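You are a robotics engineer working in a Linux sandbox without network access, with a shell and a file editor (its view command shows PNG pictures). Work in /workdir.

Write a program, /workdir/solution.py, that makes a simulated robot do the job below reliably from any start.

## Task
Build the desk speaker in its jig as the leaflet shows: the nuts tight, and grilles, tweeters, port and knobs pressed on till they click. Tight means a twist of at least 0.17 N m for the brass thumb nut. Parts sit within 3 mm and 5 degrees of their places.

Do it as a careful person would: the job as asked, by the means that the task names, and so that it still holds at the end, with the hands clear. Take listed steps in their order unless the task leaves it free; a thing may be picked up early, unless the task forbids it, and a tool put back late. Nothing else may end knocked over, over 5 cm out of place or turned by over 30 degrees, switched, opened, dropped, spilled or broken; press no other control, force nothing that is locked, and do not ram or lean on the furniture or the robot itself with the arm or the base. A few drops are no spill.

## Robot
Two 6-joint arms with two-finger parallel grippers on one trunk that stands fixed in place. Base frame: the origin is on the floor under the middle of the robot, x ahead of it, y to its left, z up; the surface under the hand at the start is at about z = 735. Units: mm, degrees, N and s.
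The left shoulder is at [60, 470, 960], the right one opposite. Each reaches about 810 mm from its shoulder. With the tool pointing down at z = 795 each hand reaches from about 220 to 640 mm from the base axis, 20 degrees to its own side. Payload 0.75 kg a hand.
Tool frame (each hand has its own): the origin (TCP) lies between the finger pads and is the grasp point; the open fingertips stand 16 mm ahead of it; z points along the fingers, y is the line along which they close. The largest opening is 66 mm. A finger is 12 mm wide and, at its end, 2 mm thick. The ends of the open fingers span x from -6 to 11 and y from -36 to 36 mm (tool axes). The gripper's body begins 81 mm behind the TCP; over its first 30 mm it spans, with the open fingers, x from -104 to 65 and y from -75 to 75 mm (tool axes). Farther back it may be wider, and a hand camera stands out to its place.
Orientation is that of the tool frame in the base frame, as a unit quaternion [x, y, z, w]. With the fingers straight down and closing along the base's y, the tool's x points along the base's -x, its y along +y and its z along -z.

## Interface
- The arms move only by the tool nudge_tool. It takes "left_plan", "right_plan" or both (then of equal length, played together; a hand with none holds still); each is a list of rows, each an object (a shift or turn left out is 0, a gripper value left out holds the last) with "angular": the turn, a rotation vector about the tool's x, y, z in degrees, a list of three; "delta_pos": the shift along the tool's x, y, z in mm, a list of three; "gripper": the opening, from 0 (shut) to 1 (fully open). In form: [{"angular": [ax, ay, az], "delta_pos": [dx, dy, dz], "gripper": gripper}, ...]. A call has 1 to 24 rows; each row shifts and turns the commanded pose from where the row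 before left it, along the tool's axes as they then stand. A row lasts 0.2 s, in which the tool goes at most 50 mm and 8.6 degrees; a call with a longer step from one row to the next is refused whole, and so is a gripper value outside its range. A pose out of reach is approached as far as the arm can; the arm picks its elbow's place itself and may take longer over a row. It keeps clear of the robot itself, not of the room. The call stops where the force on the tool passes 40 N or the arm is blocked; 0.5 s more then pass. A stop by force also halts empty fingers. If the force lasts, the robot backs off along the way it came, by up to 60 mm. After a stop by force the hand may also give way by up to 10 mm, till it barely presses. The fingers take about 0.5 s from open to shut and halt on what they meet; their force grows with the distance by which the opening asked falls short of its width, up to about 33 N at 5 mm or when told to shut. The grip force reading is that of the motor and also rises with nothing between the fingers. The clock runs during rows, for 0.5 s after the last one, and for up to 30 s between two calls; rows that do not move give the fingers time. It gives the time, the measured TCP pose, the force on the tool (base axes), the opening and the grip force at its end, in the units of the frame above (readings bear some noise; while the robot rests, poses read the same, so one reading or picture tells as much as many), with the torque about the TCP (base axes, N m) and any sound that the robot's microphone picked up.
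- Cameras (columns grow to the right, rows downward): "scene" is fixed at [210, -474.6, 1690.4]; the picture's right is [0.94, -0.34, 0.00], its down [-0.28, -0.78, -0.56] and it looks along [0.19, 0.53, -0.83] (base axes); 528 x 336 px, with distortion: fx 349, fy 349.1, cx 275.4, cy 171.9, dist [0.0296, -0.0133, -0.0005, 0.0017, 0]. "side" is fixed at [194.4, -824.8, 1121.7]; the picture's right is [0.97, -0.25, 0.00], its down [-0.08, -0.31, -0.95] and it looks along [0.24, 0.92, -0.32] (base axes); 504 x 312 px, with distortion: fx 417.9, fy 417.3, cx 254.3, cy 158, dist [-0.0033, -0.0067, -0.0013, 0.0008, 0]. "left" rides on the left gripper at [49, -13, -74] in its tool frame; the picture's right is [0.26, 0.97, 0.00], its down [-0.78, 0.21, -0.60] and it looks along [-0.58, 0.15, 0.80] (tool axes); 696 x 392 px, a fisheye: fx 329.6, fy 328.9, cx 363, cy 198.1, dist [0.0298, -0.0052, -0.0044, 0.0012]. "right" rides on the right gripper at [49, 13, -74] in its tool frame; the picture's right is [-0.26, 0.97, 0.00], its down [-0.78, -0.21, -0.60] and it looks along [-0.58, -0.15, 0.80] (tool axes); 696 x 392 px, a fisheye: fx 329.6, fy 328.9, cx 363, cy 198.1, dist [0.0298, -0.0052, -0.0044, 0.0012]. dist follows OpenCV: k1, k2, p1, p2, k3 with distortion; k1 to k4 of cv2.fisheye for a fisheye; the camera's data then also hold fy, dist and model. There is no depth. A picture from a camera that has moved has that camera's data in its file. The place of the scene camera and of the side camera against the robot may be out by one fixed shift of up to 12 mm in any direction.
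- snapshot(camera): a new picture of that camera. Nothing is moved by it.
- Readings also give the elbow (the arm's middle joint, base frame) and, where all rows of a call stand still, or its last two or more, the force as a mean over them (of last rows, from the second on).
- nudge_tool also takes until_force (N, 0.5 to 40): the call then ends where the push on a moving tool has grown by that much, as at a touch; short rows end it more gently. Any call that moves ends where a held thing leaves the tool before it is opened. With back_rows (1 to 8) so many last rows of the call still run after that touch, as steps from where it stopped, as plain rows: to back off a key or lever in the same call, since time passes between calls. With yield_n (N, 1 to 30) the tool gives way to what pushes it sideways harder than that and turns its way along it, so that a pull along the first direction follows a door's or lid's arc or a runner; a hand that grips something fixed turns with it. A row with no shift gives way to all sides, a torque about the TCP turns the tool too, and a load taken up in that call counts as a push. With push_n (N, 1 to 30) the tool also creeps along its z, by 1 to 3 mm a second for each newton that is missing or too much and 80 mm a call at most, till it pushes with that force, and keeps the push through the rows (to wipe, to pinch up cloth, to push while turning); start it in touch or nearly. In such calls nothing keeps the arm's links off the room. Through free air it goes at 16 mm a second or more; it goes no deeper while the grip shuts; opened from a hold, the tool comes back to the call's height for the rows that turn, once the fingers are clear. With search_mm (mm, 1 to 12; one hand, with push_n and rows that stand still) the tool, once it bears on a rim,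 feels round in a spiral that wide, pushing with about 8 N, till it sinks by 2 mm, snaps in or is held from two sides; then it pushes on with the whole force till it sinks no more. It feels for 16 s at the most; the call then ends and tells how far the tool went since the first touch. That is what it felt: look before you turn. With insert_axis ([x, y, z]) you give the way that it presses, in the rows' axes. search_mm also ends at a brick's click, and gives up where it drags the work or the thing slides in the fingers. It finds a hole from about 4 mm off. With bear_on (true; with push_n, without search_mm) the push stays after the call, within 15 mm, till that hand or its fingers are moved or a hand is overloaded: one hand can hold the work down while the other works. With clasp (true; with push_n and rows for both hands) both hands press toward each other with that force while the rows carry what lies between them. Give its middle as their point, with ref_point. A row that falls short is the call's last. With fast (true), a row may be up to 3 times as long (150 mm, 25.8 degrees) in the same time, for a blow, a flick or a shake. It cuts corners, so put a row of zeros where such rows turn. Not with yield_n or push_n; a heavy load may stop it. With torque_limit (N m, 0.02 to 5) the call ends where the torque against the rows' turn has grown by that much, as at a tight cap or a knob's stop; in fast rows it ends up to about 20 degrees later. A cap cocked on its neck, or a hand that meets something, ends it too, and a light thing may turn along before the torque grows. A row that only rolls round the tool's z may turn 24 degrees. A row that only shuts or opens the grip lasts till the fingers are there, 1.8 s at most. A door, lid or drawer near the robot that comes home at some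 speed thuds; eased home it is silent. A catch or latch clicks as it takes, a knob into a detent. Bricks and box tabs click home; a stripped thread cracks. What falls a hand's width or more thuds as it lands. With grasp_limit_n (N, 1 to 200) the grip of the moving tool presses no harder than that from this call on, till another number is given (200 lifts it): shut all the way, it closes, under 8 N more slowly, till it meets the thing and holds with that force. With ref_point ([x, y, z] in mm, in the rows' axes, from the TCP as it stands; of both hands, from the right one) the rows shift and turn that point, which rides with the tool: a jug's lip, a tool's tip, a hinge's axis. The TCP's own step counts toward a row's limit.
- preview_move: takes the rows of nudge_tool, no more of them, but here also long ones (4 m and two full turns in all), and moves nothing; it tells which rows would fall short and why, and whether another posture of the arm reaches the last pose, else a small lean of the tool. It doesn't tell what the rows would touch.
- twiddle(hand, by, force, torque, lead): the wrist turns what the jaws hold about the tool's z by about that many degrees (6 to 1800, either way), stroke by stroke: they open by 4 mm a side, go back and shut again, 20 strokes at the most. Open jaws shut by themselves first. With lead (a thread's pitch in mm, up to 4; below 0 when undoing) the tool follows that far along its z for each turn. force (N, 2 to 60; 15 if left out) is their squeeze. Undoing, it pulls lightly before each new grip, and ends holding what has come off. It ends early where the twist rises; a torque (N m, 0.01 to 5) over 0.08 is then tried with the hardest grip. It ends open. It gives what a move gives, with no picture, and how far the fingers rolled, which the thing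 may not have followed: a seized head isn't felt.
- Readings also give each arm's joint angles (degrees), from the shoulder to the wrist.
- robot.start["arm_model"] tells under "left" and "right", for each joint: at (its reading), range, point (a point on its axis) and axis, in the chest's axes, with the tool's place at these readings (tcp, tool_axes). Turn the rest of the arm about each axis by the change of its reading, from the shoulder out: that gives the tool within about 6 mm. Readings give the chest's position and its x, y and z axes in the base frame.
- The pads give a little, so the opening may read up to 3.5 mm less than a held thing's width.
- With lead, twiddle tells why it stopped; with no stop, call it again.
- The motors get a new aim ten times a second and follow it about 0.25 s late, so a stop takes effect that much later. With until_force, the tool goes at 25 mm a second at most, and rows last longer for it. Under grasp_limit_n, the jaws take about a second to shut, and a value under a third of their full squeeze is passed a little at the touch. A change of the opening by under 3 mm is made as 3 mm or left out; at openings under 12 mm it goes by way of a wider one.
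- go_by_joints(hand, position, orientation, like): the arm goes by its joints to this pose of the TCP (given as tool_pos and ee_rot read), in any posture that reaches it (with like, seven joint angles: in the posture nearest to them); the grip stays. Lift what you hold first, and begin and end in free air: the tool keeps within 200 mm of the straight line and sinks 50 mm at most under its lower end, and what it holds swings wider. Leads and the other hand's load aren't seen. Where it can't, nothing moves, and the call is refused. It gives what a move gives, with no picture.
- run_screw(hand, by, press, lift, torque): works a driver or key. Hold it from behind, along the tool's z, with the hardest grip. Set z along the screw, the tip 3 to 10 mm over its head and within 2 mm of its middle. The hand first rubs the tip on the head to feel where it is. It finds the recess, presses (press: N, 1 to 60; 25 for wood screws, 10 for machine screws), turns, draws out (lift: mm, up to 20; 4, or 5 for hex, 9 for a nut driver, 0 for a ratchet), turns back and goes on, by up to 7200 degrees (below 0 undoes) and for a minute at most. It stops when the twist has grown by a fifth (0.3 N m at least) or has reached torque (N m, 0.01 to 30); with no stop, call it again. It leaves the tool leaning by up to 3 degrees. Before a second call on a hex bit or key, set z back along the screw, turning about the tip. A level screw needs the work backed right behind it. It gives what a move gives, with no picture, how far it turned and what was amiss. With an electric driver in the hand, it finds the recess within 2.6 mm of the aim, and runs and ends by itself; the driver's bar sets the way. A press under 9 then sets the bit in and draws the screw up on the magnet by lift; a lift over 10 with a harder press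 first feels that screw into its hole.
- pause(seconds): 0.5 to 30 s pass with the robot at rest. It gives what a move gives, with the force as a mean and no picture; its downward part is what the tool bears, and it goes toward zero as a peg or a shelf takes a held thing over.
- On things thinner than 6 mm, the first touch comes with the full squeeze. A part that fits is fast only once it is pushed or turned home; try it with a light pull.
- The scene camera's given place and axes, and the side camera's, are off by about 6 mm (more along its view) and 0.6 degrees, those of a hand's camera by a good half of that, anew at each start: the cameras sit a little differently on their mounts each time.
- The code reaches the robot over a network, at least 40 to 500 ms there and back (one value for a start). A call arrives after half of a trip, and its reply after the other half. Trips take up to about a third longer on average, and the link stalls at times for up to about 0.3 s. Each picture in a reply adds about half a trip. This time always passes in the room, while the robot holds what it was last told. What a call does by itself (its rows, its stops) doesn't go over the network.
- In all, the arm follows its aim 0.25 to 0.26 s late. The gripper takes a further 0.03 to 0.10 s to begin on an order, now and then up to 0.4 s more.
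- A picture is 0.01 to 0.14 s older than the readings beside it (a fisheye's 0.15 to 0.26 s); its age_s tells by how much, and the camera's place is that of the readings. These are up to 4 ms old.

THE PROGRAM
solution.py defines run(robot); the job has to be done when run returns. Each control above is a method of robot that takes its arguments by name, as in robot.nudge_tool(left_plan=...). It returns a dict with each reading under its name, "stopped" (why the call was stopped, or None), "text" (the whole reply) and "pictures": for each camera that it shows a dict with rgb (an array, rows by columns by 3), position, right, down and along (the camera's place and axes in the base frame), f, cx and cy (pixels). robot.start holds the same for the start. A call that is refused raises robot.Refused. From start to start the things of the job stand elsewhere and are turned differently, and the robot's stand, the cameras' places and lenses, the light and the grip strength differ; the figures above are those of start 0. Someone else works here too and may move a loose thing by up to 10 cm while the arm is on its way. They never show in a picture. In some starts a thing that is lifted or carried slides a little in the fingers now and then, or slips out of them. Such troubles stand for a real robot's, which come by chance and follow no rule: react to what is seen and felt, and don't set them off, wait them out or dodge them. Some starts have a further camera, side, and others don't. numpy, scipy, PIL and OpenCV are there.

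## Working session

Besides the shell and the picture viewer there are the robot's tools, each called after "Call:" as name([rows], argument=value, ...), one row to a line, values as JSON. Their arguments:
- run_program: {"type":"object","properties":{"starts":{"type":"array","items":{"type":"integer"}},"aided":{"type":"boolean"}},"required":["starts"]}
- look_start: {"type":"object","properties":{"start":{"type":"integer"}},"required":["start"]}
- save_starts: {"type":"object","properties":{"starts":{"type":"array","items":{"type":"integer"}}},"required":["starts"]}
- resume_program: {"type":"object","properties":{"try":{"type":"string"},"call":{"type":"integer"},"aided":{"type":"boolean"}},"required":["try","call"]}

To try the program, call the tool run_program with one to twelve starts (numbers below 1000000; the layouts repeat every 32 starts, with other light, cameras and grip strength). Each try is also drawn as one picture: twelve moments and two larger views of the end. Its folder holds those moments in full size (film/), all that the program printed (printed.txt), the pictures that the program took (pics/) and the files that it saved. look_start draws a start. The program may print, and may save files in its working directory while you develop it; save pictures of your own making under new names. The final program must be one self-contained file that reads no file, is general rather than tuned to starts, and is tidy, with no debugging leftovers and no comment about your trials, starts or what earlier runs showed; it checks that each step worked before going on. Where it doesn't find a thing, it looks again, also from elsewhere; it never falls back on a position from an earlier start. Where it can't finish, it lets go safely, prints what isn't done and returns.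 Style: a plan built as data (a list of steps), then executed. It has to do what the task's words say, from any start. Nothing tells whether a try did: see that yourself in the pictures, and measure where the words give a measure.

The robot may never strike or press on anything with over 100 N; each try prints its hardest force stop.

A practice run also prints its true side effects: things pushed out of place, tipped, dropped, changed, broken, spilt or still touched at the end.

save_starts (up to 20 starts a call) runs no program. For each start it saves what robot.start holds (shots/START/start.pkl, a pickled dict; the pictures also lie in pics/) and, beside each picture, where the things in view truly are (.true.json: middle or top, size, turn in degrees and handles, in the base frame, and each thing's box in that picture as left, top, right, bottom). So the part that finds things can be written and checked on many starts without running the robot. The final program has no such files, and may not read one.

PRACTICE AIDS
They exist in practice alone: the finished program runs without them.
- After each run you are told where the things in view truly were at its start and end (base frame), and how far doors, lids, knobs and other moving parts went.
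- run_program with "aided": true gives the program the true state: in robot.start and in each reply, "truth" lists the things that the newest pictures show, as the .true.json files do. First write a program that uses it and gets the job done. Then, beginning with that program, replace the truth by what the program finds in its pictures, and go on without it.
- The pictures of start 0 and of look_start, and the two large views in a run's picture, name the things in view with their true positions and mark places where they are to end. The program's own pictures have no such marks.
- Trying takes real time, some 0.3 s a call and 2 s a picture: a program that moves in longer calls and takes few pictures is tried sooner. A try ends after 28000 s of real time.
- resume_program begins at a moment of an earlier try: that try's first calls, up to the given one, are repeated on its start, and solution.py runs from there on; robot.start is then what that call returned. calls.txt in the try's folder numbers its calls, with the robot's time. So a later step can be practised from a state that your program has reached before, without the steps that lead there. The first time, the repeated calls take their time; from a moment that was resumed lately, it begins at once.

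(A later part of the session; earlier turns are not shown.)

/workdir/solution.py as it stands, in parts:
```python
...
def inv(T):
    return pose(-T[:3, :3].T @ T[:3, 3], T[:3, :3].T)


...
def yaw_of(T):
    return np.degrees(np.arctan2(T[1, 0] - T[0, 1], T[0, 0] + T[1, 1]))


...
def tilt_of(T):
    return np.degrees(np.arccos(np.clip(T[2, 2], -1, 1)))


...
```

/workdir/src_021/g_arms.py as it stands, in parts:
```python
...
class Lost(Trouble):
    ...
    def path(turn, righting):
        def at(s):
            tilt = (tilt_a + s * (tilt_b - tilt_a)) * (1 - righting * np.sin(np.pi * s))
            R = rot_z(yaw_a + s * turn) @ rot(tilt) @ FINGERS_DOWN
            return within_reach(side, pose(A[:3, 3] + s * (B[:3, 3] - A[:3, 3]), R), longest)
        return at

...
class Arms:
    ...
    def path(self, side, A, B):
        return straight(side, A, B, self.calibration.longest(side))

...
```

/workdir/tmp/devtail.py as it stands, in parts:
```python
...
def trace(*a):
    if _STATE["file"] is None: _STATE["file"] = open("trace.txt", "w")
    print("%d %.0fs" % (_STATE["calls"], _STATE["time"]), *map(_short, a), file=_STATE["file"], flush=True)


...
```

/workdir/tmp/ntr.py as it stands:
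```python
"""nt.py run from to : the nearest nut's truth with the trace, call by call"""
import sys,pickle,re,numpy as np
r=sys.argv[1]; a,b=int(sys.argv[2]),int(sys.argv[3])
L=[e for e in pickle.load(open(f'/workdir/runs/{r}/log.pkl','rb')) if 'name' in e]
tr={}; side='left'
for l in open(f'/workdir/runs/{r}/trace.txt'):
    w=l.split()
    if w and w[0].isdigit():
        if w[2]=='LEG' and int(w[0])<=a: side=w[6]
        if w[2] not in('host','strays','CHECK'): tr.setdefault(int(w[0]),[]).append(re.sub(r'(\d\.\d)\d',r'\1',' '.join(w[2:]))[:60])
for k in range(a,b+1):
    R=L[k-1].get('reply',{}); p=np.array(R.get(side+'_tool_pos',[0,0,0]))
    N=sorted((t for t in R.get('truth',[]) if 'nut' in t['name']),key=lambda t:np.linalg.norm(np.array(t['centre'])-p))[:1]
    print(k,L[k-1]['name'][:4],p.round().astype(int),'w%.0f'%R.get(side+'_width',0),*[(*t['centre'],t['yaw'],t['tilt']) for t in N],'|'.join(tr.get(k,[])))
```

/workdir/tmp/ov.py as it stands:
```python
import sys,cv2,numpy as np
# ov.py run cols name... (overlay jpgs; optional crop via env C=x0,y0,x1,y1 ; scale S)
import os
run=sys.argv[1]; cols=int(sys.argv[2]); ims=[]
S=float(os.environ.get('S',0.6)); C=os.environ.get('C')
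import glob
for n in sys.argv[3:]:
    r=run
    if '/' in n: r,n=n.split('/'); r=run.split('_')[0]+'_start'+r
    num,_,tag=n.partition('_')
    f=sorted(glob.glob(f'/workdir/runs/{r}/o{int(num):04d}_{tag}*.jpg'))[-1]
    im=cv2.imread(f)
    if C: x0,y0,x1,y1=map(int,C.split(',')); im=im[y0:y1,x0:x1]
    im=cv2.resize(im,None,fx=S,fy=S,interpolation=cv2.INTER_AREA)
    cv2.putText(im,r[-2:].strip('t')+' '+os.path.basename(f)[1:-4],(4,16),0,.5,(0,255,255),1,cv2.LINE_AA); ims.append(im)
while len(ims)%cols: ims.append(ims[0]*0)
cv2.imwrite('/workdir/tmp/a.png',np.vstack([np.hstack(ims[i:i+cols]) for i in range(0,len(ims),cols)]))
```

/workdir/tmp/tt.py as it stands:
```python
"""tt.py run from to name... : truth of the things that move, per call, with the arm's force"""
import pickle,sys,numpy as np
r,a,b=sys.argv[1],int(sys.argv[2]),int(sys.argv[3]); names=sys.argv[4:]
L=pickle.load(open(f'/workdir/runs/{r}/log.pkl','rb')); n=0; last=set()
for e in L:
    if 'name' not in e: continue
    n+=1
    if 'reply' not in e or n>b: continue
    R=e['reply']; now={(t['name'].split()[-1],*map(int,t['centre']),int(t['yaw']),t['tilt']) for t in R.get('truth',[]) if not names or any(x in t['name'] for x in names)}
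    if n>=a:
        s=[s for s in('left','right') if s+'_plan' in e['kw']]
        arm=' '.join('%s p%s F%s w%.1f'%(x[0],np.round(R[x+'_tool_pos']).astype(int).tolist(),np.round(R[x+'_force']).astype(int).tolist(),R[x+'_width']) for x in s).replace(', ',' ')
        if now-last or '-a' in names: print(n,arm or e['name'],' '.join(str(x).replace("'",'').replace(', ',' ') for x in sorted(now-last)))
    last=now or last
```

```bash
cd /workdir/runs; grep -E "^[0-9]+ [0-9]+s (LOST|TROUBLE|FAILED|way up)" 021_start*/trace.txt | cut -c10-140
```

```text
66/trace.txt:60 161s LOST pad it is out of reach
66/trace.txt:67 176s LOST pad it is out of reach
66/trace.txt:73 186s LOST pad it is out of reach
66/trace.txt:79 195s LOST pad it is out of reach
66/trace.txt:85 204s LOST pad it is out of reach
66/trace.txt:91 214s LOST pad it is out of reach
66/trace.txt:97 223s LOST pad it is out of reach
66/trace.txt:103 233s LOST pad it is out of reach
66/trace.txt:109 243s LOST pad it is out of reach
66/trace.txt:115 252s LOST pad it is out of reach
66/trace.txt:121 262s LOST pad it is out of reach
66/trace.txt:127 271s LOST pad it is out of reach
66/trace.txt:133 281s FAILED pad the pad could not be brought to its place
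70/trace.txt:407 882s TROUBLE nut it has tipped between the fingers
72/trace.txt:47 119s TROUBLE amplifier it does not get down behind the cabinet
72/trace.txt:50 125s LOST amplifier it is not where it was
72/trace.txt:337 731s TROUBLE nut it has tipped between the fingers
72/trace.txt:376 803s TROUBLE nut it has tipped between the fingers
72/trace.txt:395 838s LOST nut it slipped out of the fingers
72/trace.txt:399 844s way up 0.97 0.58
72/trace.txt:402 854s way up 0.97 0.59
72/trace.txt:405 864s way up 0.91 0.54
72/trace.txt:408 874s way up 0.69 0.30
72/trace.txt:411 884s way up 0.81 0.45
72/trace.txt:429 944s way up 0.93 0.68
72/trace.txt:433 959s way up 0.91 0.26
72/trace.txt:436 969s way up 0.75 0.43
72/trace.txt:439 979s way up 0.93 0.61
72/trace.txt:443 994s way up 0.92 0.49
74/trace.txt:23 72s LOST amplifier it is not where it was
74/trace.txt:342 676s TROUBLE nut it has tipped between the fingers
74/trace.txt:345 679s LOST nut it is not where it was
74/trace.txt:349 689s way up 1.00 0.65
74/trace.txt:352 695s way up 0.98 0.61
74/trace.txt:404 796s TROUBLE nut it has tipped between the fingers
74/trace.txt:443 866s TROUBLE nut it has tipped between the fingers
75/trace.txt:191 365s LOST nut it slipped out of the fingers
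75/trace.txt:196 375s way up 0.98 0.65
75/trace.txt:199 385s way up 0.98 0.61
75/trace.txt:241 468s LOST nut it slipped out of the fingers
75/trace.txt:245 473s way up 0.98 0.62
75/trace.txt:248 482s way up 0.97 0.59
75/trace.txt:257 499s LOST nut it slipped out of the fingers
75/trace.txt:261 505s way up 0.98 0.62
75/trace.txt:264 514s way up 0.98 0.60
75/trace.txt:371 725s LOST nut it slipped out of the fingers
75/trace.txt:375 730s way up 0.98 0.57
75/trace.txt:378 740s way up 0.98 0.58
76/trace.txt:316 633s way up 0.76 0.51
76/trace.txt:323 657s way up 0.82 0.54
76/trace.txt:331 687s way up 0.92 0.65
76/trace.txt:341 716s way up 0.36 0.46
76/trace.txt:344 724s way up 0.40 0.38
76/trace.txt:354 756s way up 0.98 0.64
76/trace.txt:357 766s way up 0.99 0.61
78/trace.txt:350 738s LOST nut it slipped out of the fingers
78/trace.txt:354 743s way up 0.98 0.60
78/trace.txt:357 753s way up 0.97 0.57
79/trace.txt:22 80s LOST amplifier it is not where it was
79/trace.txt:347 814s TROUBLE nut it has tipped between the fingers
81/trace.txt:271 520s TROUBLE nut it has tipped between the fingers
81/trace.txt:308 587s TROUBLE nut it has tipped between the fingers
81/trace.txt:345 649s TROUBLE nut it has tipped between the fingers
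82/trace.txt:232 455s TROUBLE nut it has tipped between the fingers
82/trace.txt:276 530s TROUBLE nut it has tipped between the fingers
82/trace.txt:311 590s TROUBLE nut it has tipped between the fingers
82/trace.txt:360 674s TROUBLE nut it has tipped between the fingers
82/trace.txt:407 756s TROUBLE nut it has tipped between the fingers
85/trace.txt:117 262s LOST pad the fingers did not get hold of it
85/trace.txt:199 403s LOST nut it is not where it was
85/trace.txt:205 415s way up 0.67 0.50
85/trace.txt:208 422s way up 0.25 0.24
85/trace.txt:211 430s way up 0.44 0.55
85/trace.txt:217 444s way up 0.43 0.36
85/trace.txt:220 455s way up 0.59 0.49
85/trace.txt:223 465s way up 0.60 0.54
85/trace.txt:229 481s way up 0.42 0.49
85/trace.txt:233 495s way up 0.61 0.48
85/trace.txt:236 505s way up 0.59 0.45
85/trace.txt:242 521s way up 0.97 0.59
85/trace.txt:245 533s way up 0.85 0.51
85/trace.txt:248 541s way up 0.80 0.46
85/trace.txt:256 559s LOST nut it slipped out of the fingers
85/trace.txt:260 565s way up 0.86 0.52
85/trace.txt:263 575s way up 0.81 0.47
85/trace.txt:427 893s TROUBLE nut it has tipped between the fingers
88/trace.txt:187 395s TROUBLE nut it has tipped between the fingers
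88/trace.txt:303 628s LOST nut it slipped out of the fingers
88/trace.txt:308 640s way up 0.94 0.65
88/trace.txt:311 649s way up 0.98 0.63
88/trace.txt:320 669s LOST nut it slipped out of the fingers
88/trace.txt:324 675s way up 0.96 0.68
88/trace.txt:327 686s way up 0.99 0.63
```

```bash
cd /workdir/tmp; python ntr.py 021_start82 198 262 | cut -c1-190
```

```text
198 snap [0 0 0] w0 (292.0, -100.0, 741.0, -37.0, 0) sight nut 0.9 93 0.9 [-0.3 0.7 0.7 0.0 0.0 -0.0]
199 nudg [291 -95 771] w36 (292.0, -100.0, 741.0, -37.0, 0) 
200 snap [0 0 0] w0 (292.0, -100.0, 741.0, -37.0, 0) sight nut 0.8 84 0.8 [0.6 0.1 0.5 0.0 0.0 -0.0]
201 nudg [293 -96 755] w36 (292.0, -100.0, 741.0, -37.0, 0) down [-0.1 0.7 0.9]
202 nudg [293 -98 756] w24 (292.0, -100.0, 742.0, -37.0, 0) shut 24.4 4.7 [-1.9 -0.8 0.9]
203 nudg [294 -97 780] w24 (292.0, -99.0, 767.0, -38.0, 1) 
204 nudg [293 -97 859] w24 (291.0, -99.0, 846.0, -38.0, 0) 
205 nudg [531 103 863] w24 (530.0, 102.0, 848.0, 23.0, 1) 
206 snap [0 0 0] w0 (374.0, -243.0, 741.0, -89.0, 0) held nut 0.8 54 [2.5 -0.0 -0.9 0.0 0.0 -0.0] 0.8 [2.7 -0.0 -|line up [0.0 -1.8 -12.1 -0.2 0.1 -0.1]
207 nudg [531 102 849] w24 (529.0, 101.0, 833.0, 23.0, 1) 
208 snap [0 0 0] w0 (374.0, -243.0, 741.0, -89.0, 0) held nut 0.9 58 [0.0 -0.0 -0.1 0.0 0.0 -0.0] 0.8 [0.0 -0.0 -|line up [0.8 -1.1 2.2 -0.1 -0.4 -0.0]
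209 nudg [531 100 850] w24 (530.0, 99.0, 835.0, 23.0, 0) settle [-0.0 -0.7 1.0 -0.1 -0.1 -0.0]
210 nudg [532 102 849] w24 (531.0, 101.0, 834.0, 23.0, 0) settle [1.1 0.6 -0.0 0.0 -0.1 0.2]
211 nudg [529 102 847] w24 (528.0, 101.0, 832.0, 23.0, 1) settle [-2.5 1.1 -1.9 0.1 0.2 -0.0]
212 nudg [531 104 844] w24 (530.0, 103.0, 829.0, 23.0, 1) settle [-0.1 3.1 -4.9 0.4 0.3 0.3]
213 nudg [532  98 848] w24 (531.0, 97.0, 833.0, 23.0, 1) settle [0.5 -3.0 -1.1 0.1 0.1 -0.1]
214 nudg [532  98 843] w25 (531.0, 97.0, 828.0, 22.0, 1) feed [1.1 -2.7 6.0 0.1 -0.2 -0.1] 24.6
215 snap [0 0 0] w0 (374.0, -243.0, 741.0, -89.0, 0) held nut 0.8 58 [-0.4 -0.0 -1.1 0.0 0.0 -0.0] 0.9 [-0.2 -0.1|sunk [1.1 -2.8 7.3 0.1 -0.2 -0.1] False
216 nudg [528  95 837] w24 (528.0, 95.0, 830.0, -116.0, 0) stroke 9.5 -0.0 [-0.5 1.1 -3.7] 24.1
217 nudg [528  95 837] w24 (528.0, 95.0, 830.0, -116.0, 0) 
218 nudg [529  95 857] w24 (529.0, 95.0, 850.0, -116.0, 0) pulled [0.3 -0.1 20.1] 24.3 24.3
219 nudg [529  95 858] w24 (529.0, 95.0, 851.0, -116.0, 0) 
220 nudg [530  99 858] w24 (530.0, 98.0, 851.0, -48.0, 0) 
221 nudg [532 103 860] w24 (531.0, 102.0, 851.0, 19.0, 1) 
222 snap [0 0 0] w0 (374.0, -243.0, 741.0, -89.0, 0) held nut 0.3 0 [0.0 0.0 -0.0 0.0 0.0 0.0] 0.9 [-1.5 0.0 -5.4
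223 nudg [291 -96 846] w24 (289.0, -97.0, 839.0, -41.0, 0) 
224 nudg [292 -95 778] w24 (290.0, -97.0, 771.0, -41.0, 1) 
225 snap [0 0 0] w0 (290.0, -97.0, 771.0, -41.0, 1) held nut 0.9 57 [0.0 -0.0 -0.0 -0.0 0.0 0.0] 1.0 [0.0 -0.0 -
226 nudg [295 -97 772] w24 (293.0, -99.0, 765.0, -41.0, 1) feed 25.7 [-0.1 1.1 23.8 0.3 0.0 0.0]
227 nudg [295 -98 766] w24 (293.0, -100.0, 759.0, -41.0, 0) feed 19.3 [-0.2 0.2 18.0 0.0 0.1 -0.0]
228 nudg [295 -97 761] w24 (293.0, -99.0, 754.0, -41.0, 1) feed 13.5 [-0.3 0.6 13.0 0.1 0.2 -0.0]
229 nudg [295 -98 754] w24 (293.0, -100.0, 747.0, -41.0, 0) feed 8.5 [-0.0 0.5 6.2 0.0 0.1 -0.0]
230 nudg [295 -98 752] w24 (293.0, -100.0, 744.0, -41.0, 0) feed 1.7 [0.0 0.1 3.7 -0.0 0.0 0.0]
231 nudg [295 -99 751] w24 (293.0, -101.0, 744.0, -41.0, 0) feed -0.7 [0.2 -0.7 3.6 -0.1 -0.0 0.0]
232 nudg [295 -99 784] w30 (293.0, -101.0, 741.0, -41.0, 0) TROUBLE nut it has tipped between the fingers|LEG nut 7.5 screw_on left 16 105 [294.9 -98.9 735.8] -44.9 [
233 go_b [ 295 -100  784] w30 (293.0, -101.0, 741.0, -41.0, 0) 
234 nudg [270 -74 818] w66 (293.0, -101.0, 741.0, -41.0, 0) 
235 snap [0 0 0] w0 (293.0, -101.0, 741.0, -41.0, 0) sight nut 1.0 95 0.9 [0.7 -0.4 0.1 0.0 0.0 0.0]
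236 nudg [294 -97 772] w37 (293.0, -101.0, 741.0, -41.0, 0) 
237 snap [0 0 0] w0 (293.0, -101.0, 741.0, -41.0, 0) sight nut 0.8 84 0.8 [0.4 -0.3 0.5 -0.0 -0.0 0.0]
238 nudg [294 -97 755] w37 (293.0, -101.0, 741.0, -41.0, 0) down [0.2 0.4 0.0]
239 nudg [294 -96 754] w24 (293.0, -100.0, 741.0, -40.0, 0) shut 24.4 8.1 [0.9 0.8 0.7]
240 nudg [294 -97 779] w24 (294.0, -100.0, 766.0, -40.0, 0) 
241 nudg [294 -96 860] w24 (294.0, -99.0, 847.0, -40.0, 0) 
242 nudg [531 103 863] w24 (533.0, 102.0, 849.0, 5.0, 0) 
243 snap [0 0 0] w0 (374.0, -243.0, 741.0, -89.0, 0) held nut 1.0 62 [-0.1 -0.1 -1.6 0.0 0.0 -0.0] 1.0 [-0.0 -0.1|line up [-0.4 -1.0 -16.0 -0.0 0.2 -0.0]
244 nudg [531 102 847] w24 (532.0, 101.0, 833.0, 5.0, 0) 
245 snap [0 0 0] w0 (374.0, -243.0, 741.0, -89.0, 0) held nut 0.9 61 [-0.0 0.0 0.0 0.0 0.0 -0.0] 0.9 [-0.0 0.0 0.|line up [-0.3 0.4 -0.1 -0.2 -0.7 -0.1]
246 nudg [531 104 844] w24 (532.0, 103.0, 830.0, 5.0, 1) settle [0.1 -0.0 -1.4 0.0 0.0 -0.0]
247 nudg [531 104 841] w25 (533.0, 103.0, 828.0, 5.0, 4) feed [0.9 0.5 8.1 0.1 -0.2 -0.1] 24.8
248 snap [0 0 0] w0 (374.0, -243.0, 741.0, -89.0, 0) held nut 0.4 32 [-1.2 0.2 0.1 0.0 0.0 -0.0] 0.5 [-1.3 0.1 0.|sunk [2.2 0.7 8.3 0.1 -0.2 -0.1] False
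249 nudg [533 105 840] w24 (532.0, 102.0, 829.0, -98.0, 7) stroke 8.6 -0.0 [1.1 -0.2 -0.0] 24.4
250 nudg [533 105 840] w24 (532.0, 102.0, 829.0, -98.0, 7) 
251 nudg [534 105 860] w24 (533.0, 102.0, 849.0, -98.0, 7) pulled [0.2 -0.0 19.6] 24.4 24.4
252 nudg [534 105 860] w24 (533.0, 101.0, 849.0, -98.0, 7) 
253 nudg [530 100 860] w24 (531.0, 99.0, 849.0, 7.0, 7) 
254 snap [0 0 0] w0 (374.0, -243.0, 741.0, -89.0, 0) held nut 0.5 32 [-0.5 0.1 0.6 0.0 0.0 -0.0] 0.4 [-0.6 0.1 0.|pivoted 0.9 [0.6 -0.2 -3.2 0.0 8.1 -0.0]|line up [5.0 2.0 -15.3 -0.0 -8.1 0.
255 nudg [531 100 845] w24 (533.0, 100.0, 833.0, 7.0, 1) 
256 snap [0 0 0] w0 (374.0, -243.0, 741.0, -89.0, 0) held nut 0.9 58 [0.0 0.0 -0.0 0.0 0.0 -0.0] 0.9 [0.0 0.0 -0.|line up [-0.6 1.5 -0.1 -0.1 -0.3 -0.0]
257 nudg [529 101 840] w24 (532.0, 100.0, 829.0, 7.0, 0) settle [-0.7 0.3 -2.8 0.1 0.4 0.0]
258 nudg [530 101 843] w24 (533.0, 100.0, 831.0, 7.0, 1) settle [-0.0 0.5 -0.4 0.2 0.0 0.1]
259 nudg [532 101 838] w25 (535.0, 100.0, 828.0, 8.0, 13) feed [2.8 0.3 7.3 -0.0 -0.5 0.0] 24.6
260 snap [0 0 0] w0 (374.0, -243.0, 741.0, -89.0, 0) held nut 0.3 22 [-2.2 0.3 1.7 0.0 0.0 -0.0] 0.4 [7.6 -1.5 -1|pivoted 0.8 [0.5 -0.1 -2.9 0.0 14.2 -0.0]|sunk [-0.2 0.2 9.7 -0.0 13.7 -0.0]
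261 nudg [532 101 837] w25 (535.0, 100.0, 828.0, 8.0, 14) 
262 nudg [532 101 857] w24 (534.0, 100.0, 847.0, 9.0, 13) pulled [-0.1 -0.0 19.2] 24.6 24.4
```

```bash
cd /workdir/tmp; awk '$1>=204 && $1<=262' ../runs/021_start82/trace.txt | grep -E "host|LEG|line" | cut -c1-150; python tt.py 021_start82 204 262 baffle | cut -c1-100 | awk 'NR%4==0'; S=2 python ov.py 021_start82 2 208_host 245_host 208_held 245_held
```

```text
206 404s host 0.72 49 [-1.14 -1.09 4.01 -0.13 0.17 -0.24]
206 404s line up [0.08 -1.84 -12.1 -0.20 0.13 -0.13]
208 406s host 0.84 53 [-1.28 -1.40 3.74 -0.03 0.15 -0.16]
208 406s line up [0.86 -1.10 2.21 -0.16 -0.49 -0.06]
232 455s LEG nut 7.54 screw_on left 16 105 [294.9 -98.9 735.8] -44.99 [533.3 100.2 813.0] 0.26
243 472s host 0.65 95 [0.74 0.56 1.70 0.03 0.43 -0.12]
243 472s line up [-0.40 -1.09 -16.0 -0.08 0.26 -0.03]
245 475s host 0.70 86 [0.02 0.99 1.84 -0.17 -0.29 -0.30]
245 475s line up [-0.34 0.46 -0.11 -0.23 -0.78 -0.18]
254 493s host 0.63 100 [0.34 0.79 1.84 -0.03 0.01 -0.16]
254 493s line up [5.00 2.00 -15.3 -0.07 -8.19 0.02]
256 495s host 0.69 88 [-0.28 0.80 1.61 -0.17 -0.06 -0.32]
256 495s line up [-0.68 1.55 -0.18 -0.17 -0.36 -0.04]
```

View /workdir/tmp/a.png

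```text
read_image /workdir/tmp/a.png failed: ret.returncode=1, ret.stderr=b'convert: the picture is 5568x3136 pixels; each side may be at most 4096\n'
```

```bash
cd /workdir/tmp; cat ov.py; S=0.6 python ov.py 021_start82 2 208_host 245_host
```

```text
import sys,cv2,numpy as np
# ov.py run cols name... (overlay jpgs; optional crop via env C=x0,y0,x1,y1 ; scale S)
import os
run=sys.argv[1]; cols=int(sys.argv[2]); ims=[]
S=float(os.environ.get('S',0.6)); C=os.environ.get('C')
import glob
for n in sys.argv[3:]:
    r=run
    if '/' in n: r,n=n.split('/'); r=run.split('_')[0]+'_start'+r
    num,_,tag=n.partition('_')
    f=sorted(glob.glob(f'/workdir/runs/{r}/o{int(num):04d}_{tag}*.jpg'))[-1]
    im=cv2.imread(f)
    if C: x0,y0,x1,y1=map(int,C.split(',')); im=im[y0:y1,x0:x1]
    im=cv2.resize(im,None,fx=S,fy=S,interpolation=cv2.INTER_AREA)
    cv2.putText(im,r[-2:].strip('t')+' '+os.path.basename(f)[1:-4],(4,16),0,.5,(0,255,255),1,cv2.LINE_AA); ims.append(im)
while len(ims)%cols: ims.append(ims[0]*0)
cv2.imwrite('/workdir/tmp/a.png',np.vstack([np.hstack(ims[i:i+cols]) for i in range(0,len(ims),cols)]))
```

View /workdir/tmp/a.png

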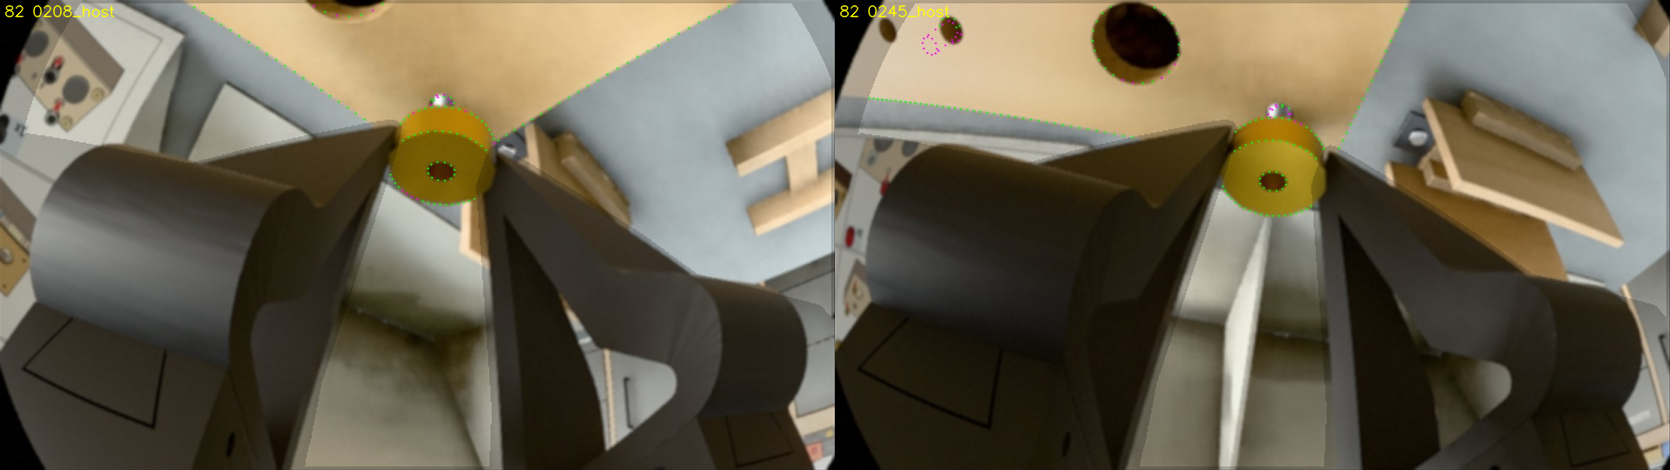

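```bash
cd /workdir/tmp; cat > n6.py <<'EOF'
"""vision error at the last line up"""
import pickle,numpy as np,sys,re,glob,os
from scipy.spatial.transform import Rotation
np.set_printoptions(suppress=True,precision=1,linewidth=200)
def nums(s): return np.array([float(x) for x in re.findall(r'-?\d+\.?\d*',s)])
def errors(run):
  rows=[]
  for r in sorted(os.path.basename(d) for d in glob.glob(f'/workdir/runs/{run}_start*') if os.path.isdir(d)):
    L=[e for e in pickle.load(open(f'/workdir/runs/{r}/log.pkl','rb')) if 'name' in e]
    tr={}
    for l in open(f'/workdir/runs/{r}/trace.txt'):
        w=l.split()
        if w and w[0].isdigit(): tr.setdefault(int(w[0]),[]).append(w[2:])
    legs=[(n,t) for n in sorted(tr) for t in tr[n] if t[0]=='LEG']
    def get(n,name): return [np.array(t['centre']+[t['yaw'],t['tilt']]) for t in L[n-1].get('reply',{}).get('truth',[]) if name in t['name']]
    for (n,t),(m,_) in zip(legs,legs[1:]+[(len(L),0)]):
        if t[1]!='nut' or t[3]!='screw_on': continue
        side=t[4]; seat=nums(' '.join(t[7:]))[4:6]
        later=[p[:2]-get(k,'baffle')[0][:2] for k in range(n,len(L)) for p in get(k,'nut') if np.linalg.norm(p[:2]-seat)<8 and 820<=p[2]<=826 and p[4]==0 and get(k,'baffle')][:150]
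        if len(later)<8: continue
        for k in range(n+1,m):
            lu=[q for q in tr.get(k,[]) if q[0]=='line']
            if not lu: continue
            miss=nums(' '.join(lu[0]))
            if miss[2]<-8: continue
            N=[p for p in get(k-1,'nut') if np.linalg.norm(p[:2]-seat)<12]; B=[get(j,'baffle')[0][:2] for j in range(k-4,k+1) if get(j,'baffle')]
            if not N or not B: continue
            S=np.mean(later,0)+np.mean(B,0)
            R=Rotation.from_quat(L[k-2]['reply'][side+'_ee_rot']).as_matrix(); y=R[:2,1]/np.linalg.norm(R[:2,1]); x=np.array([-y[1],y[0]]); x*=np.sign(x@R[:2,0])
            e=N[0][:2]-S+miss[:2]; dh=N[0][2]-820-(14.3-miss[2]); host=nums(' '.join([q for q in tr[k] if q[0]=='host'][0]))
            rows.append((r,k,side,int(t[5]),e@x,e@y,dh,host[1],host[2:4]@x,host[4],N[0][4]))
  return rows
if __name__=='__main__':
  for run in sys.argv[1:]:
    rows=errors(run); A=np.array([r[3:] for r in rows],float)
    for lo,hi in((-20,8),(12,50)):
        B=A[(A[:,0]>=lo)&(A[:,0]<=hi)]; print(run,lo,hi,len(B),'mean',B[:,1:4].mean(0),'sd',B[:,1:4].std(0),'corr with host x,z',np.corrcoef(B[:,1],B[:,5])[0,1].round(2),np.corrcoef(B[:,1],B[:,6])[0,1].round(2))
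    for r in rows:
        if np.hypot(r[4],r[5])>2.2: print('  ',r[0][9:],r[1],r[2],r[3],np.array(r[4:]))
EOF
python n6.py 020 021
```

```text
020 -20 8 34 mean [ 0.6  0.3 -0.6] sd [2.1 1.1 0.9] corr with host x,z 0.41 0.12
020 12 50 23 mean [ 0.6 -0.3 -0.5] sd [1.4 1.7 1.3] corr with host x,z 0.33 0.22
   66 360 left 16 [ 2.4 -1.   2.8 60.   4.1  2.6  1. ]
   66 498 right 16 [  0.9   2.4  -1.2 308.    1.    0.2   1. ]
   66 594 right 32 [  1.6   2.2   0.  183.    2.9   1.2   1. ]
   70 630 right 0 [  4.6  -0.8   2.5 158.   -0.8   4.7   0. ]
   70 632 right 0 [  4.4  -0.9  -1.2 140.   -1.7   0.6   1. ]
   70 688 right 32 [  0.6  -5.1  -1.4 279.    2.    0.1   1. ]
   72 354 left 0 [-2.2 -0.4 -0.7 93.   1.2  1.4  0. ]
   72 410 left 0 [-2.8 -0.  -1.3 87.  -1.3  0.3  0. ]
   72 490 right 0 [ -1.7  -1.9  -0.  260.   -0.4   1.2   0. ]
   72 550 right 16 [ -3.4  -1.9  -0.5 316.    1.2   1.7   0. ]
   74 483 left 28 [ 3.3  0.3  1.7 49.   6.   1.1  0. ]
   74 703 right 28 [ -1.4  -2.3  -1.1 225.   -0.5  -0.8   0. ]
   75 503 right 0 [  2.6  -0.4  -0.  225.    0.2   1.2   0. ]
   76 501 right 0 [ -0.3   2.5  -0.1 247.   -0.7   1.5   0. ]
   76 644 right 16 [  0.3   2.7   0.1 295.    1.8   1.6   1. ]
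   79 442 right 8 [  4.5   1.   -1.1 254.    1.2   0.1   0. ]
   79 496 right 0 [  4.3  -0.3  -0.8 314.    1.3  -0.1   1. ]
   79 537 right 0 [  3.3  -2.1  -1.3 272.    1.7   0.    1. ]
   79 539 right 0 [  2.9  -2.1  -0.9 286.    1.6   0.2   0. ]
   79 619 right 24 [  2.4  -0.8  -0.9 257.   -0.2   0.1   0. ]
   81 493 right 0 [  2.5   0.4  -1.1 166.    2.4   0.8   0. ]
   82 466 right 0 [ -2.6   1.1  -1.7 243.   -2.3   0.1   0. ]
   82 523 right 0 [ -2.1   1.5  -1.5 202.   -1.   -1.8   0. ]
   85 597 right 0 [  2.4  -1.1  -0.6 272.    3.5   1.    1. ]
021 -20 8 33 mean [-0.7 -0.1 -1.5] sd [1.5 1.4 0.7] corr with host x,z 0.65 0.17
021 12 50 48 mean [-1.5  0.2 -1.4] sd [1.3 1.3 1. ] corr with host x,z 0.68 0.09
   66 331 right 32 [ -2.3   1.5  -0.5 176.    2.6   1.3   1. ]
   70 337 right 0 [ -2.3   3.1  -1.8 147.   -0.6   0.7   1. ]
   70 373 right 32 [ -1.2   2.4  -0.8 184.    2.6   0.6   1. ]
   70 375 right 32 [ -1.2   2.5  -1.6 173.    2.5   0.6   0. ]
   70 388 right 32 [ -0.5   2.3  -0.3 188.    1.    0.4   2. ]
   72 216 left 0 [ -2.7   0.1  -2.7 116.   -0.3   1.1   0. ]
   72 247 left 0 [-2.2 -0.4 -1.9 90.  -1.1  1.   0. ]
   72 282 right 0 [ -3.   -1.1  -0.8 253.   -0.1   1.3   1. ]
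   72 318 right 16 [ -2.6   0.9  -1.2 294.   -0.4   1.6   0. ]
   72 352 right 16 [ -2.    1.   -1.1 187.   -0.5   1.3   1. ]
   72 391 right 16 [ -4.9   0.2  -1.5 309.    0.8   1.6   0. ]
   74 320 right 28 [ -2.4  -2.3  -1.4 241.   -1.1  -0.6   1. ]
   74 365 right 28 [ -3.3  -2.6  -1.8 160.   -1.1  -0.6   1. ]
   74 380 right 28 [ -3.4  -1.4  -2.3 153.   -1.8  -1.2   2. ]
   74 417 right 28 [ -3.8  -1.4  -2.1 183.   -1.3  -0.4   0. ]
   74 456 right 28 [ -3.1  -0.5  -1.8 181.   -1.3  -0.3   1. ]
   74 471 right 28 [ -2.3  -0.6  -1.  238.   -1.   -1.1   4. ]
   75 331 right 0 [  2.6  -0.8  -0.3 204.    1.8   1.3   1. ]
   75 366 right 28 [ -1.6  -1.6  -1.7 217.   -0.6  -0.7   0. ]
   76 288 right 0 [ -2.9   2.1  -1.4 258.   -0.9   1.4   1. ]
   78 278 left 8 [-2.1  1.9 -1.8 96.   0.1  0.6  1. ]
   79 323 right 24 [  0.6  -2.3  -2.4 249.    1.    0.2   0. ]
   79 361 right 28 [  0.6  -2.2  -1.4 157.    1.7   0.    0. ]
   81 362 left 16 [-2.   1.6 -3.6 68.   1.6  0.8  1. ]
   81 395 right 0 [  2.    1.7  -1.7 201.    2.6   0.7   0. ]
   82 256 left 16 [-2.6  0.7 -1.5 88.   0.3  1.6  1. ]
   82 289 left 20 [ -3.1   0.3  -1.5 118.    0.1   1.4   0. ]
   82 334 left 16 [-2.5  0.4 -0.9 68.  -0.9  1.9  0. ]
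   82 336 left 16 [-2.6  0.4 -1.6 63.  -1.1  1.9  0. ]
   82 385 left 16 [-2.9  1.7 -1.5 85.  -0.7  1.4  1. ]
   82 483 right 0 [ -2.8   0.7  -0.9 196.   -1.   -0.8   0. ]
   85 360 right 0 [ -1.1  -2.9  -2.2 260.    0.9   1.3   1. ]
   88 234 left 16 [-2.   1.  -2.2 64.   2.  -0.3  0. ]
   88 297 right 40 [ -2.2  -0.6  -1.7 215.    2.    1.5   0. ]
   88 299 right 40 [ -2.3  -0.9  -1.9 222.    1.9   1.5   0. ]
```

```bash
cd /workdir/tmp; python ntr.py 020_start79 439 452 | cut -c1-230; python tt.py 020_start79 439 460 baffle | awk 'NR%5==0'| cut -c1-100; grep -n "def twist_between" -A6 ../src/a_base.py; diff <(grep -A3 "^NUT" ../src_020/d_models.py) <(grep -A3 "^NUT" ../src/d_models.py)
```

```text
439 nudg [429 -43 866] w24 (430.0, -41.0, 851.0, -74.0, 0) 
440 snap [0 0 0] w0 (311.0, -391.0, 741.0, -127.0, 0) held nut 0.9 62 [-1.7 -0.1 -2.2 0.0 0.0 -0.0] 0.9 [-1.6 -0.0|line up [2.7 -0.9 -17.2 0.1 -0.0 0.4]
441 nudg [432 -44 849] w24 (432.0, -42.0, 833.0, -74.0, 0) 
442 snap [0 0 0] w0 (311.0, -391.0, 741.0, -127.0, 0) held nut 0.9 60 [-0.0 0.0 0.0 0.0 0.0 -0.0] 0.9 [-0.0 0.0 0.|line up [0.0 -0.1 0.1 -0.0 -0.0 0.0]
443 nudg [431 -44 844] w24 (432.0, -43.0, 829.0, -74.0, 0) settle [-0.4 -0.6 -1.4 -0.1 0.2 -0.0]
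444 nudg [432 -44 845] w24 (433.0, -42.0, 829.0, -74.0, 0) settle [0.3 0.2 -0.6 -0.1 -0.2 0.0]
445 nudg [433 -44 842] w25 (434.0, -42.0, 828.0, -75.0, 13) feed 5.6 [1.3 -0.2 7.0 0.1 -0.3 0.2]
446 nudg [433 -44 840] w25 (434.0, -43.0, 827.0, -77.0, 19) feed 3.0 [1.5 -0.4 4.9 0.2 -0.3 0.0]|dropped [1.5 -0.4 4.9 0.2 -0.3 0.0] 24.8
447 nudg [433 -45 839] w24 (433.0, -43.0, 827.0, -77.0, 20) lean [1.2 -0.8 3.7 -0.0 0.0 -0.0]
448 nudg [436 -45 836] w24 (437.0, -43.0, 825.0, -83.0, 36) scrub 0 -3.8 2.2 0.7 [-0.1 -0.7 0.0]
449 nudg [427 -48 836] w23 (430.0, -47.0, 829.0, -90.0, 45) scrub 1.5 -0.1 -6.2 1.1 [-1.6 -0.0 0.3]
450 nudg [433 -42 835] w22 (435.0, -41.0, 829.0, -89.0, 40) scrub 0 0.2 2.6 0.5 [-0.2 -0.5 0.0]
451 nudg [429 -49 835] w22 (431.0, -49.0, 829.0, -88.0, 40) scrub -1.5 -1.7 -6.3 0.8 [-1.2 -0.1 0.3]
452 nudg [435 -44 835] w22 (437.0, -43.0, 829.0, -89.0, 40) scrub -3 -2.7 2.3 0.7 [-0.5 -0.5 -0.0]
453 r p[428 -49 836] F[12 11 -1] w22.2 (baffle 479 80 810 -90 0)
74:def twist_between(A, B, pivot):
75-    """The twist about the pivot that takes A to B."""
76-    D = B @ inv(A)
77-    return np.r_[apply(D, pivot) - pivot, rotvec(D[:3, :3])]
78-
79-
80-def yaw_of(T):
1,2c1,3
< NUT = round_kind("nut", [cylinder(0, 0, (0, 3), 10, BRASS, False), cylinder(0, 0, (3, 12.2), 24.3, BRASS),
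<                          *[spot(0, 0, z, 6, (130, 100, 30)) for z in (-0.02, 12.2)]], 12.2, 24.5, BRASS, 3.0, plain=True, squeeze=LIGHT_SQUEEZE)
---
> NUT = round_kind("nut", [cylinder(0, 0, (0, 3.8), 13.8, BRASS), cylinder(0, 0, (3.8, 12.2), 24.2, BRASS),
>                          *[spot(0, 0, z, 6.2, (130, 100, 30)) for z in (-0.02, 12.2)]],
>                  12.2, 24.5, BRASS, 3.0, plain=True, squeeze=LIGHT_SQUEEZE)
4d4
<                                cylinder(0, 0, (16, 21.6), 38, BLACK, False), cylinder(0, 0, (21.6, 29.1), 51.6, SILVER),
```

```bash
cd /workdir/tmp; python tt.py 020_start79 436 448 baffle | cut -c1-100; python tt.py 020_start79 470 490 baffle nut | cut -c1-220 | tail -5; S=1 C=350,0,1392,500 python ov.py 020_start79 1 442_host
```

```text
448 r p[436 -45 836] F[-10 -10 1] w24.4 (baffle 479 80 810 -90 0)
479 r p[372 -21 755] F[-9 -10 7] w22.2 (nut 371 -19 750 126 16)
480 r p[370 -30 755] F[9 12 -2] w22.2 (nut 369 -29 750 127 16)
481 r p[369 -31 842] F[1 1 -5] w30.0 (nut 370 -30 741 129 0)
489 r p[374 -33 761] F[0 1 0] w24.4 (nut 370 -29 742 129 0)
490 r p[374 -32 787] F[2 4 -4] w24.4 (nut 371 -28 768 129 1)
```

View /workdir/tmp/a.png

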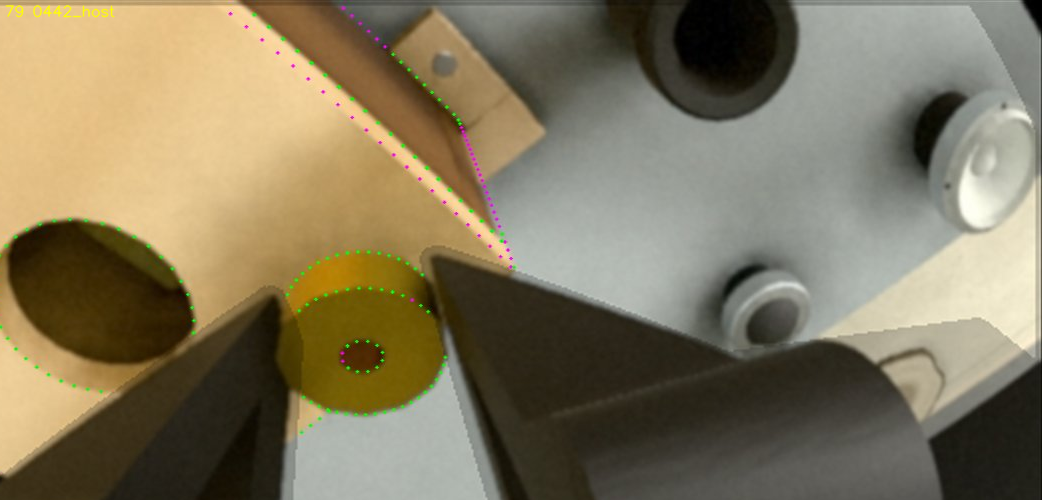

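```bash
cd /workdir/tmp; python - <<'EOF'
import pickle,glob,collections
L=[e for e in pickle.load(open('/workdir/runs/020_start79/log.pkl','rb')) if 'name' in e]
for k in list(range(268,560,1)):
    t=[t for t in L[k-1].get('reply',{}).get('truth',[]) if 'baffle' in t['name']]
    s=str([(x['centre'],x['yaw']) for x in t])
    if k==268 or s!=last: print(k,L[k-1]['name'],s)
    last=s
S=collections.Counter()
for d in glob.glob('/workdir/runs/020_start*/log.pkl'):
    e=pickle.load(open(d,'rb'))[0]['start']
    for t in e['truth']:
        if 'nut' in t['name'] or 'baffle' in t['name']: S[t['name'],tuple(t['size'])]+=1
print(S)
EOF
```

```text
268 snapshot [([519.0, 77.0, 857.0], -90.0)]
269 nudge_tool [([480.0, 78.0, 834.0], -90.0)]
271 nudge_tool [([479.0, 77.0, 830.0], -90.0)]
272 nudge_tool [([480.0, 78.0, 827.0], -90.0)]
274 nudge_tool [([479.0, 78.0, 827.0], -90.0)]
275 nudge_tool [([480.0, 79.0, 826.0], -90.0)]
276 nudge_tool [([478.0, 81.0, 822.0], -90.0)]
277 nudge_tool [([479.0, 81.0, 820.0], -90.0)]
278 nudge_tool [([478.0, 80.0, 818.0], -90.0)]
279 nudge_tool [([478.0, 80.0, 814.0], -90.0)]
280 nudge_tool [([479.0, 80.0, 811.0], -90.0)]
282 nudge_tool [([479.0, 80.0, 809.0], -90.0)]
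304 nudge_tool [([479.0, 80.0, 810.0], -90.0)]
305 nudge_tool [([479.0, 80.0, 809.0], -90.0)]
328 nudge_tool [([479.0, 80.0, 810.0], -90.0)]
329 nudge_tool [([479.0, 80.0, 809.0], -90.0)]
336 nudge_tool [([479.0, 80.0, 810.0], -90.0)]
337 nudge_tool [([479.0, 80.0, 809.0], -90.0)]
342 nudge_tool [([480.0, 80.0, 809.0], -90.0)]
344 nudge_tool [([479.0, 80.0, 809.0], -90.0)]
345 nudge_tool [([479.0, 80.0, 810.0], -90.0)]
346 nudge_tool [([479.0, 80.0, 809.0], -90.0)]
374 nudge_tool [([478.0, 80.0, 810.0], -90.0)]
375 nudge_tool [([479.0, 80.0, 810.0], -90.0)]
376 nudge_tool [([479.0, 80.0, 809.0], -90.0)]
409 nudge_tool [([480.0, 80.0, 809.0], -90.0)]
418 nudge_tool [([479.0, 80.0, 809.0], -90.0)]
422 nudge_tool [([479.0, 80.0, 810.0], -90.0)]
423 nudge_tool [([479.0, 80.0, 809.0], -90.0)]
425 nudge_tool [([479.0, 80.0, 810.0], -90.0)]
426 nudge_tool [([479.0, 80.0, 809.0], -90.0)]
448 nudge_tool [([479.0, 80.0, 810.0], -90.0)]
449 nudge_tool [([479.0, 80.0, 809.0], -90.0)]
451 nudge_tool [([479.0, 80.0, 810.0], -90.0)]
452 nudge_tool [([479.0, 80.0, 809.0], -90.0)]
453 nudge_tool [([479.0, 80.0, 810.0], -90.0)]
454 nudge_tool [([479.0, 80.0, 809.0], -90.0)]
456 nudge_tool [([479.0, 80.0, 810.0], -90.0)]
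458 nudge_tool [([479.0, 80.0, 809.0], -90.0)]
475 nudge_tool [([480.0, 80.0, 809.0], -90.0)]
524 nudge_tool [([480.0, 80.0, 809.0], -89.0)]
548 nudge_tool [([480.0, 79.0, 809.0], -90.0)]
549 nudge_tool [([479.0, 79.0, 809.0], -90.0)]
552 nudge_tool [([479.0, 78.0, 809.0], -90.0)]
Counter({('brass thumb nut', (25.0, 25.0, 13.0)): 47, ('front baffle', (280.0, 140.0, 9.0)): 12})
```

```bash
cd /workdir/tmp; cat hdb.py; cat > n7.py <<'EOF'
exec(open('/workdir/solution.py').read().split('# ---- development')[0])
np.set_printoptions(suppress=True,precision=2,linewidth=200)
import pickle
A=pickle.load(open('/workdir/runs/020_start79/log.pkl','rb'))
for e in A:
    if e.get('fit') in('held','host') and e['call'] in (440,442):
        print(e['call'],e['fit'],'cam',e['cam'][:3,3],'along',e['cam'][:3,2],'pose',e['poses'][0][:3,3],yaw_of(e['poses'][0]),tilt_of(e['poses'][0]))
        if e['fit']=='held': N=e['poses'][0]
        else: print(' in cabinet: nut',(inv(e['poses'][0])@N)[:3,3],'eye',(inv(e['poses'][0])@e['cam'])[:3,3])
EOF
python n7.py; grep -n "^STUDS\|^CABINET_FOOT" ../src/*.py
```

```text
"""database of fits with prior and truth"""
from dev import *
import os,re
KINDS={k.name:k for k in (BATTERY,AMPLIFIER,DIVIDER,PAD,BAFFLE,NUT,DRIVER,GRILLE,TWEETER,PORT,KNOB)}
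NAMES.update(port='port',knob='knob')
def nums(s): return np.array([float(x) for x in re.findall(r'-?\d+\.?\d*',s)])
def db(run):
    L=pickle.load(open(f'/workdir/runs/{run}/log.pkl','rb'))
    files=sorted((f for f in glob.glob(f'/workdir/runs/{run}/pics/*.png') if not os.path.basename(f).startswith('000')),key=lambda f:int(os.path.basename(f).split('_')[0]))
    tr={}; legs=[]
    for l in open(f'/workdir/runs/{run}/trace.txt'):
        w=l.split()
        if len(w)<3 or not w[0].isdigit(): continue
        if w[2] in('sight','held','seated') and w[3]!='toppled': tr[(int(w[0]),w[2])]=(w[3],nums(' '.join(w[4:])))
        if w[2]=='LEG': legs.append((int(w[0]),w[3],w[5],w[6],int(w[7])))
    k=-1; out=[]; width={}; truth=[]; lastleg=None
    for l in L:
        if l.get('name')=='snapshot' and 'reply' in l: k+=1
        if 'reply' in l:
            width.update({h:l['reply'][h+'_width'] for h in SIDES if h+'_width' in l['reply']}); truth=l['reply'].get('truth',truth)
        if 'fit' in l:
            f=dict(l,run=run,file=files[k],width=width[l['side']],truth=truth)
            if (l['call'],l['fit']) in tr:
                f['name'],n=tr[(l['call'],l['fit'])]; f['n']=n; kind=KINDS[f['name']]; T=l['poses'][0]
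                f['leg']=([(0,'','set_down','',0)]+[g for g in legs if g[0]<l['call']])[-1]
                c=apply(T,kind.middle); cands=[t for t in truth if NAMES[kind.name] in t['name'] and np.linalg.norm(np.array(t['centre'])-c)<40]
                f['true']=min(cands,key=lambda t:np.linalg.norm(np.array(t['centre'])-c)) if cands else None
                if l['fit']=='held':
                    f['slid']=n[8]>n[0]+.12; tw=np.kron(np.eye(2),l['tool'][:3,:3])@(n[9:15] if f['slid'] else n[2:8]); pads=apply(l['tool'],PINCH)
                    f['prior']=turned(shifted(T,-tw[:3]),rot(tw[3:]).T,pads); f['first']=f['leg']!=lastleg; lastleg=f['leg']
            out.append(f)
    return out
def view_of(f):
    v=View(loadpic(f['file']),f['cam']); v.tool=f['tool']; v.side=f['side']; v.q=f['q']
    for c in finger_pieces(f['width']): v.hide(apply(f['tool'],c))
    v.gains=white_balance(v); return v
def crop(f,T,z,half,size=330,things=None,label=''):
    v=view_of(f); c=v.project(apply(T,(0,0,z))); r=max(12,half*329/np.linalg.norm(apply(T,(0,0,z))-v.eye)); s=size/2/r
    if things: im=overlay(v,things,s,(c[0]-r,c[1]-r,c[0]+r+1,c[1]+r+1))[:size,:size]
    else:
        im=(255*(loadpic(f['file'])['rgb']/255.)**.75).astype(np.uint8)[...,::-1]
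        im=cv2.warpAffine(im,np.array([[s,0,-(c[0]-r)*s],[0,s,-(c[1]-r)*s]]),(size,size),flags=cv2.INTER_CUBIC)
    im=np.ascontiguousarray(im); cv2.putText(im,'%s %d %s %s'%(f['run'][4:].replace('start',''),f['call'],f['fit'],label),(3,12),0,.42,(0,255,255),1); return im
def runs(n): return sorted((os.path.basename(d) for d in glob.glob(f'/workdir/runs/{n}_start*') if os.path.isdir(d)),key=lambda r:int(r.split('start')[1]))
def alldb(n):
    p=f'/workdir/tmp/db{n}.pkl'
    if not os.path.exists(p): pickle.dump([f for r in runs(n) for f in db(r)],open(p,'wb'))
    return pickle.load(open(p,'rb'))
440 held cam [472.33 -86.66 928.93] along [-0.51  0.47 -0.72] pose [427.86 -42.98 844.16] -0.21825472676469757 0.25852827144553553
440 host cam [472.33 -86.66 928.93] along [-0.51  0.47 -0.72] pose [477.94  77.67 734.17] 0.22563333045977513 0.14895478048471825
 in cabinet: nut [ -50.5  -120.74  109.71] eye [  -6.17 -164.81  194.35]
442 held cam [474.74 -87.56 911.17] along [-0.52  0.47 -0.71] pose [429.68 -44.06 826.59] 0.17481807424358262 0.10893191343225048
442 host cam [474.74 -87.56 911.17] along [-0.52  0.47 -0.71] pose [477.51  77.71 734.03] 0.23926539045080442 0.16002483516987795
 in cabinet: nut [ -48.41 -121.82   92.2 ] eye [  -3.59 -165.74  176.69]
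../src/d_models.py:11:CABINET_FOOT = TABLE - 0.7
../src/d_models.py:15:STUDS = [(-50, 120), (50, 120), (-50, -120), (50, -120)]
```

```bash
cd /workdir/tmp; awk '$1>=440 && $1<=446' ../runs/020_start79/trace.txt | cut -c1-170; grep -n "def line_up" -A22 ../src_020/k_hand.py | tail -14; cat ntr.py
```

```text
440 1070s held nut 0.98 62 [-1.70 -0.11 -2.22 0.00 0.00 -0.00] 0.98 [-1.66 -0.09 -2.30 0.00 0.01 -0.00]
440 1070s host 0.77 297 [0.94 -1.20 0.16 -0.15 -0.03 0.36]
440 1070s line up [2.71 -0.93 -17.2 0.10 -0.01 0.40]
442 1073s held nut 0.95 60 [-0.03 0.05 0.03 0.00 0.00 -0.00] 0.95 [-0.03 0.05 0.03 0.01 0.00 -0.00]
442 1073s host 0.75 254 [0.67 -1.20 0.10 -0.15 0.04 0.38]
442 1073s line up [0.05 -0.18 0.16 -0.06 -0.05 0.02]
443 1076s settle [-0.41 -0.60 -1.45 -0.18 0.25 -0.08]
444 1078s settle [0.34 0.27 -0.64 -0.15 -0.20 0.07]
445 1080s feed 5.66 [1.36 -0.20 7.00 0.12 -0.31 0.20]
446 1082s feed 3.00 [1.58 -0.40 4.90 0.20 -0.31 0.09]
446 1082s dropped [1.58 -0.40 4.90 0.20 -0.31 0.09] 24.80
180-            if fit and (seen is None or fit.count > seen.count / 2):
181-                seen = fit
182-            if seen is None:
183-                raise Trouble("the cabinet does not show")
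184-            ready = lifted(seen.T @ step.release @ step.slant.pose(), step.entry + 6)
185-            miss = twist_between(self.held, ready, ready[:3, 3])
186-            trace("line up", miss)
187-            if np.linalg.norm(miss[:2]) < 3 and -8 < miss[2] < 2.5 and np.linalg.norm(miss[3:]) < 2.0:
188-                break
189-            self.carry(ready, GENTLE, rest=3)
190-        return seen.T @ step.release
191-
192-    def dip(self, part, step, target):
193-        """Puts the part's lowest corner in, brings that up to the walls, and rights the part about it.
"""nt.py run from to : the nearest nut's truth with the trace, call by call"""
import sys,pickle,re,numpy as np
r=sys.argv[1]; a,b=int(sys.argv[2]),int(sys.argv[3])
L=[e for e in pickle.load(open(f'/workdir/runs/{r}/log.pkl','rb')) if 'name' in e]
tr={}; side='left'
for l in open(f'/workdir/runs/{r}/trace.txt'):
    w=l.split()
    if w and w[0].isdigit():
        if w[2]=='LEG' and int(w[0])<=a: side=w[6]
        if w[2] not in('host','strays','CHECK'): tr.setdefault(int(w[0]),[]).append(re.sub(r'(\d\.\d)\d',r'\1',' '.join(w[2:]))[:60])
for k in range(a,b+1):
    R=L[k-1].get('reply',{}); p=np.array(R.get(side+'_tool_pos',[0,0,0]))
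    N=sorted((t for t in R.get('truth',[]) if 'nut' in t['name']),key=lambda t:np.linalg.norm(np.array(t['centre'])-p))[:1]
    print(k,L[k-1]['name'][:4],p.round().astype(int),'w%.0f'%R.get(side+'_width',0),*[(*t['centre'],t['yaw'],t['tilt']) for t in N],'|'.join(tr.get(k,[])))
```

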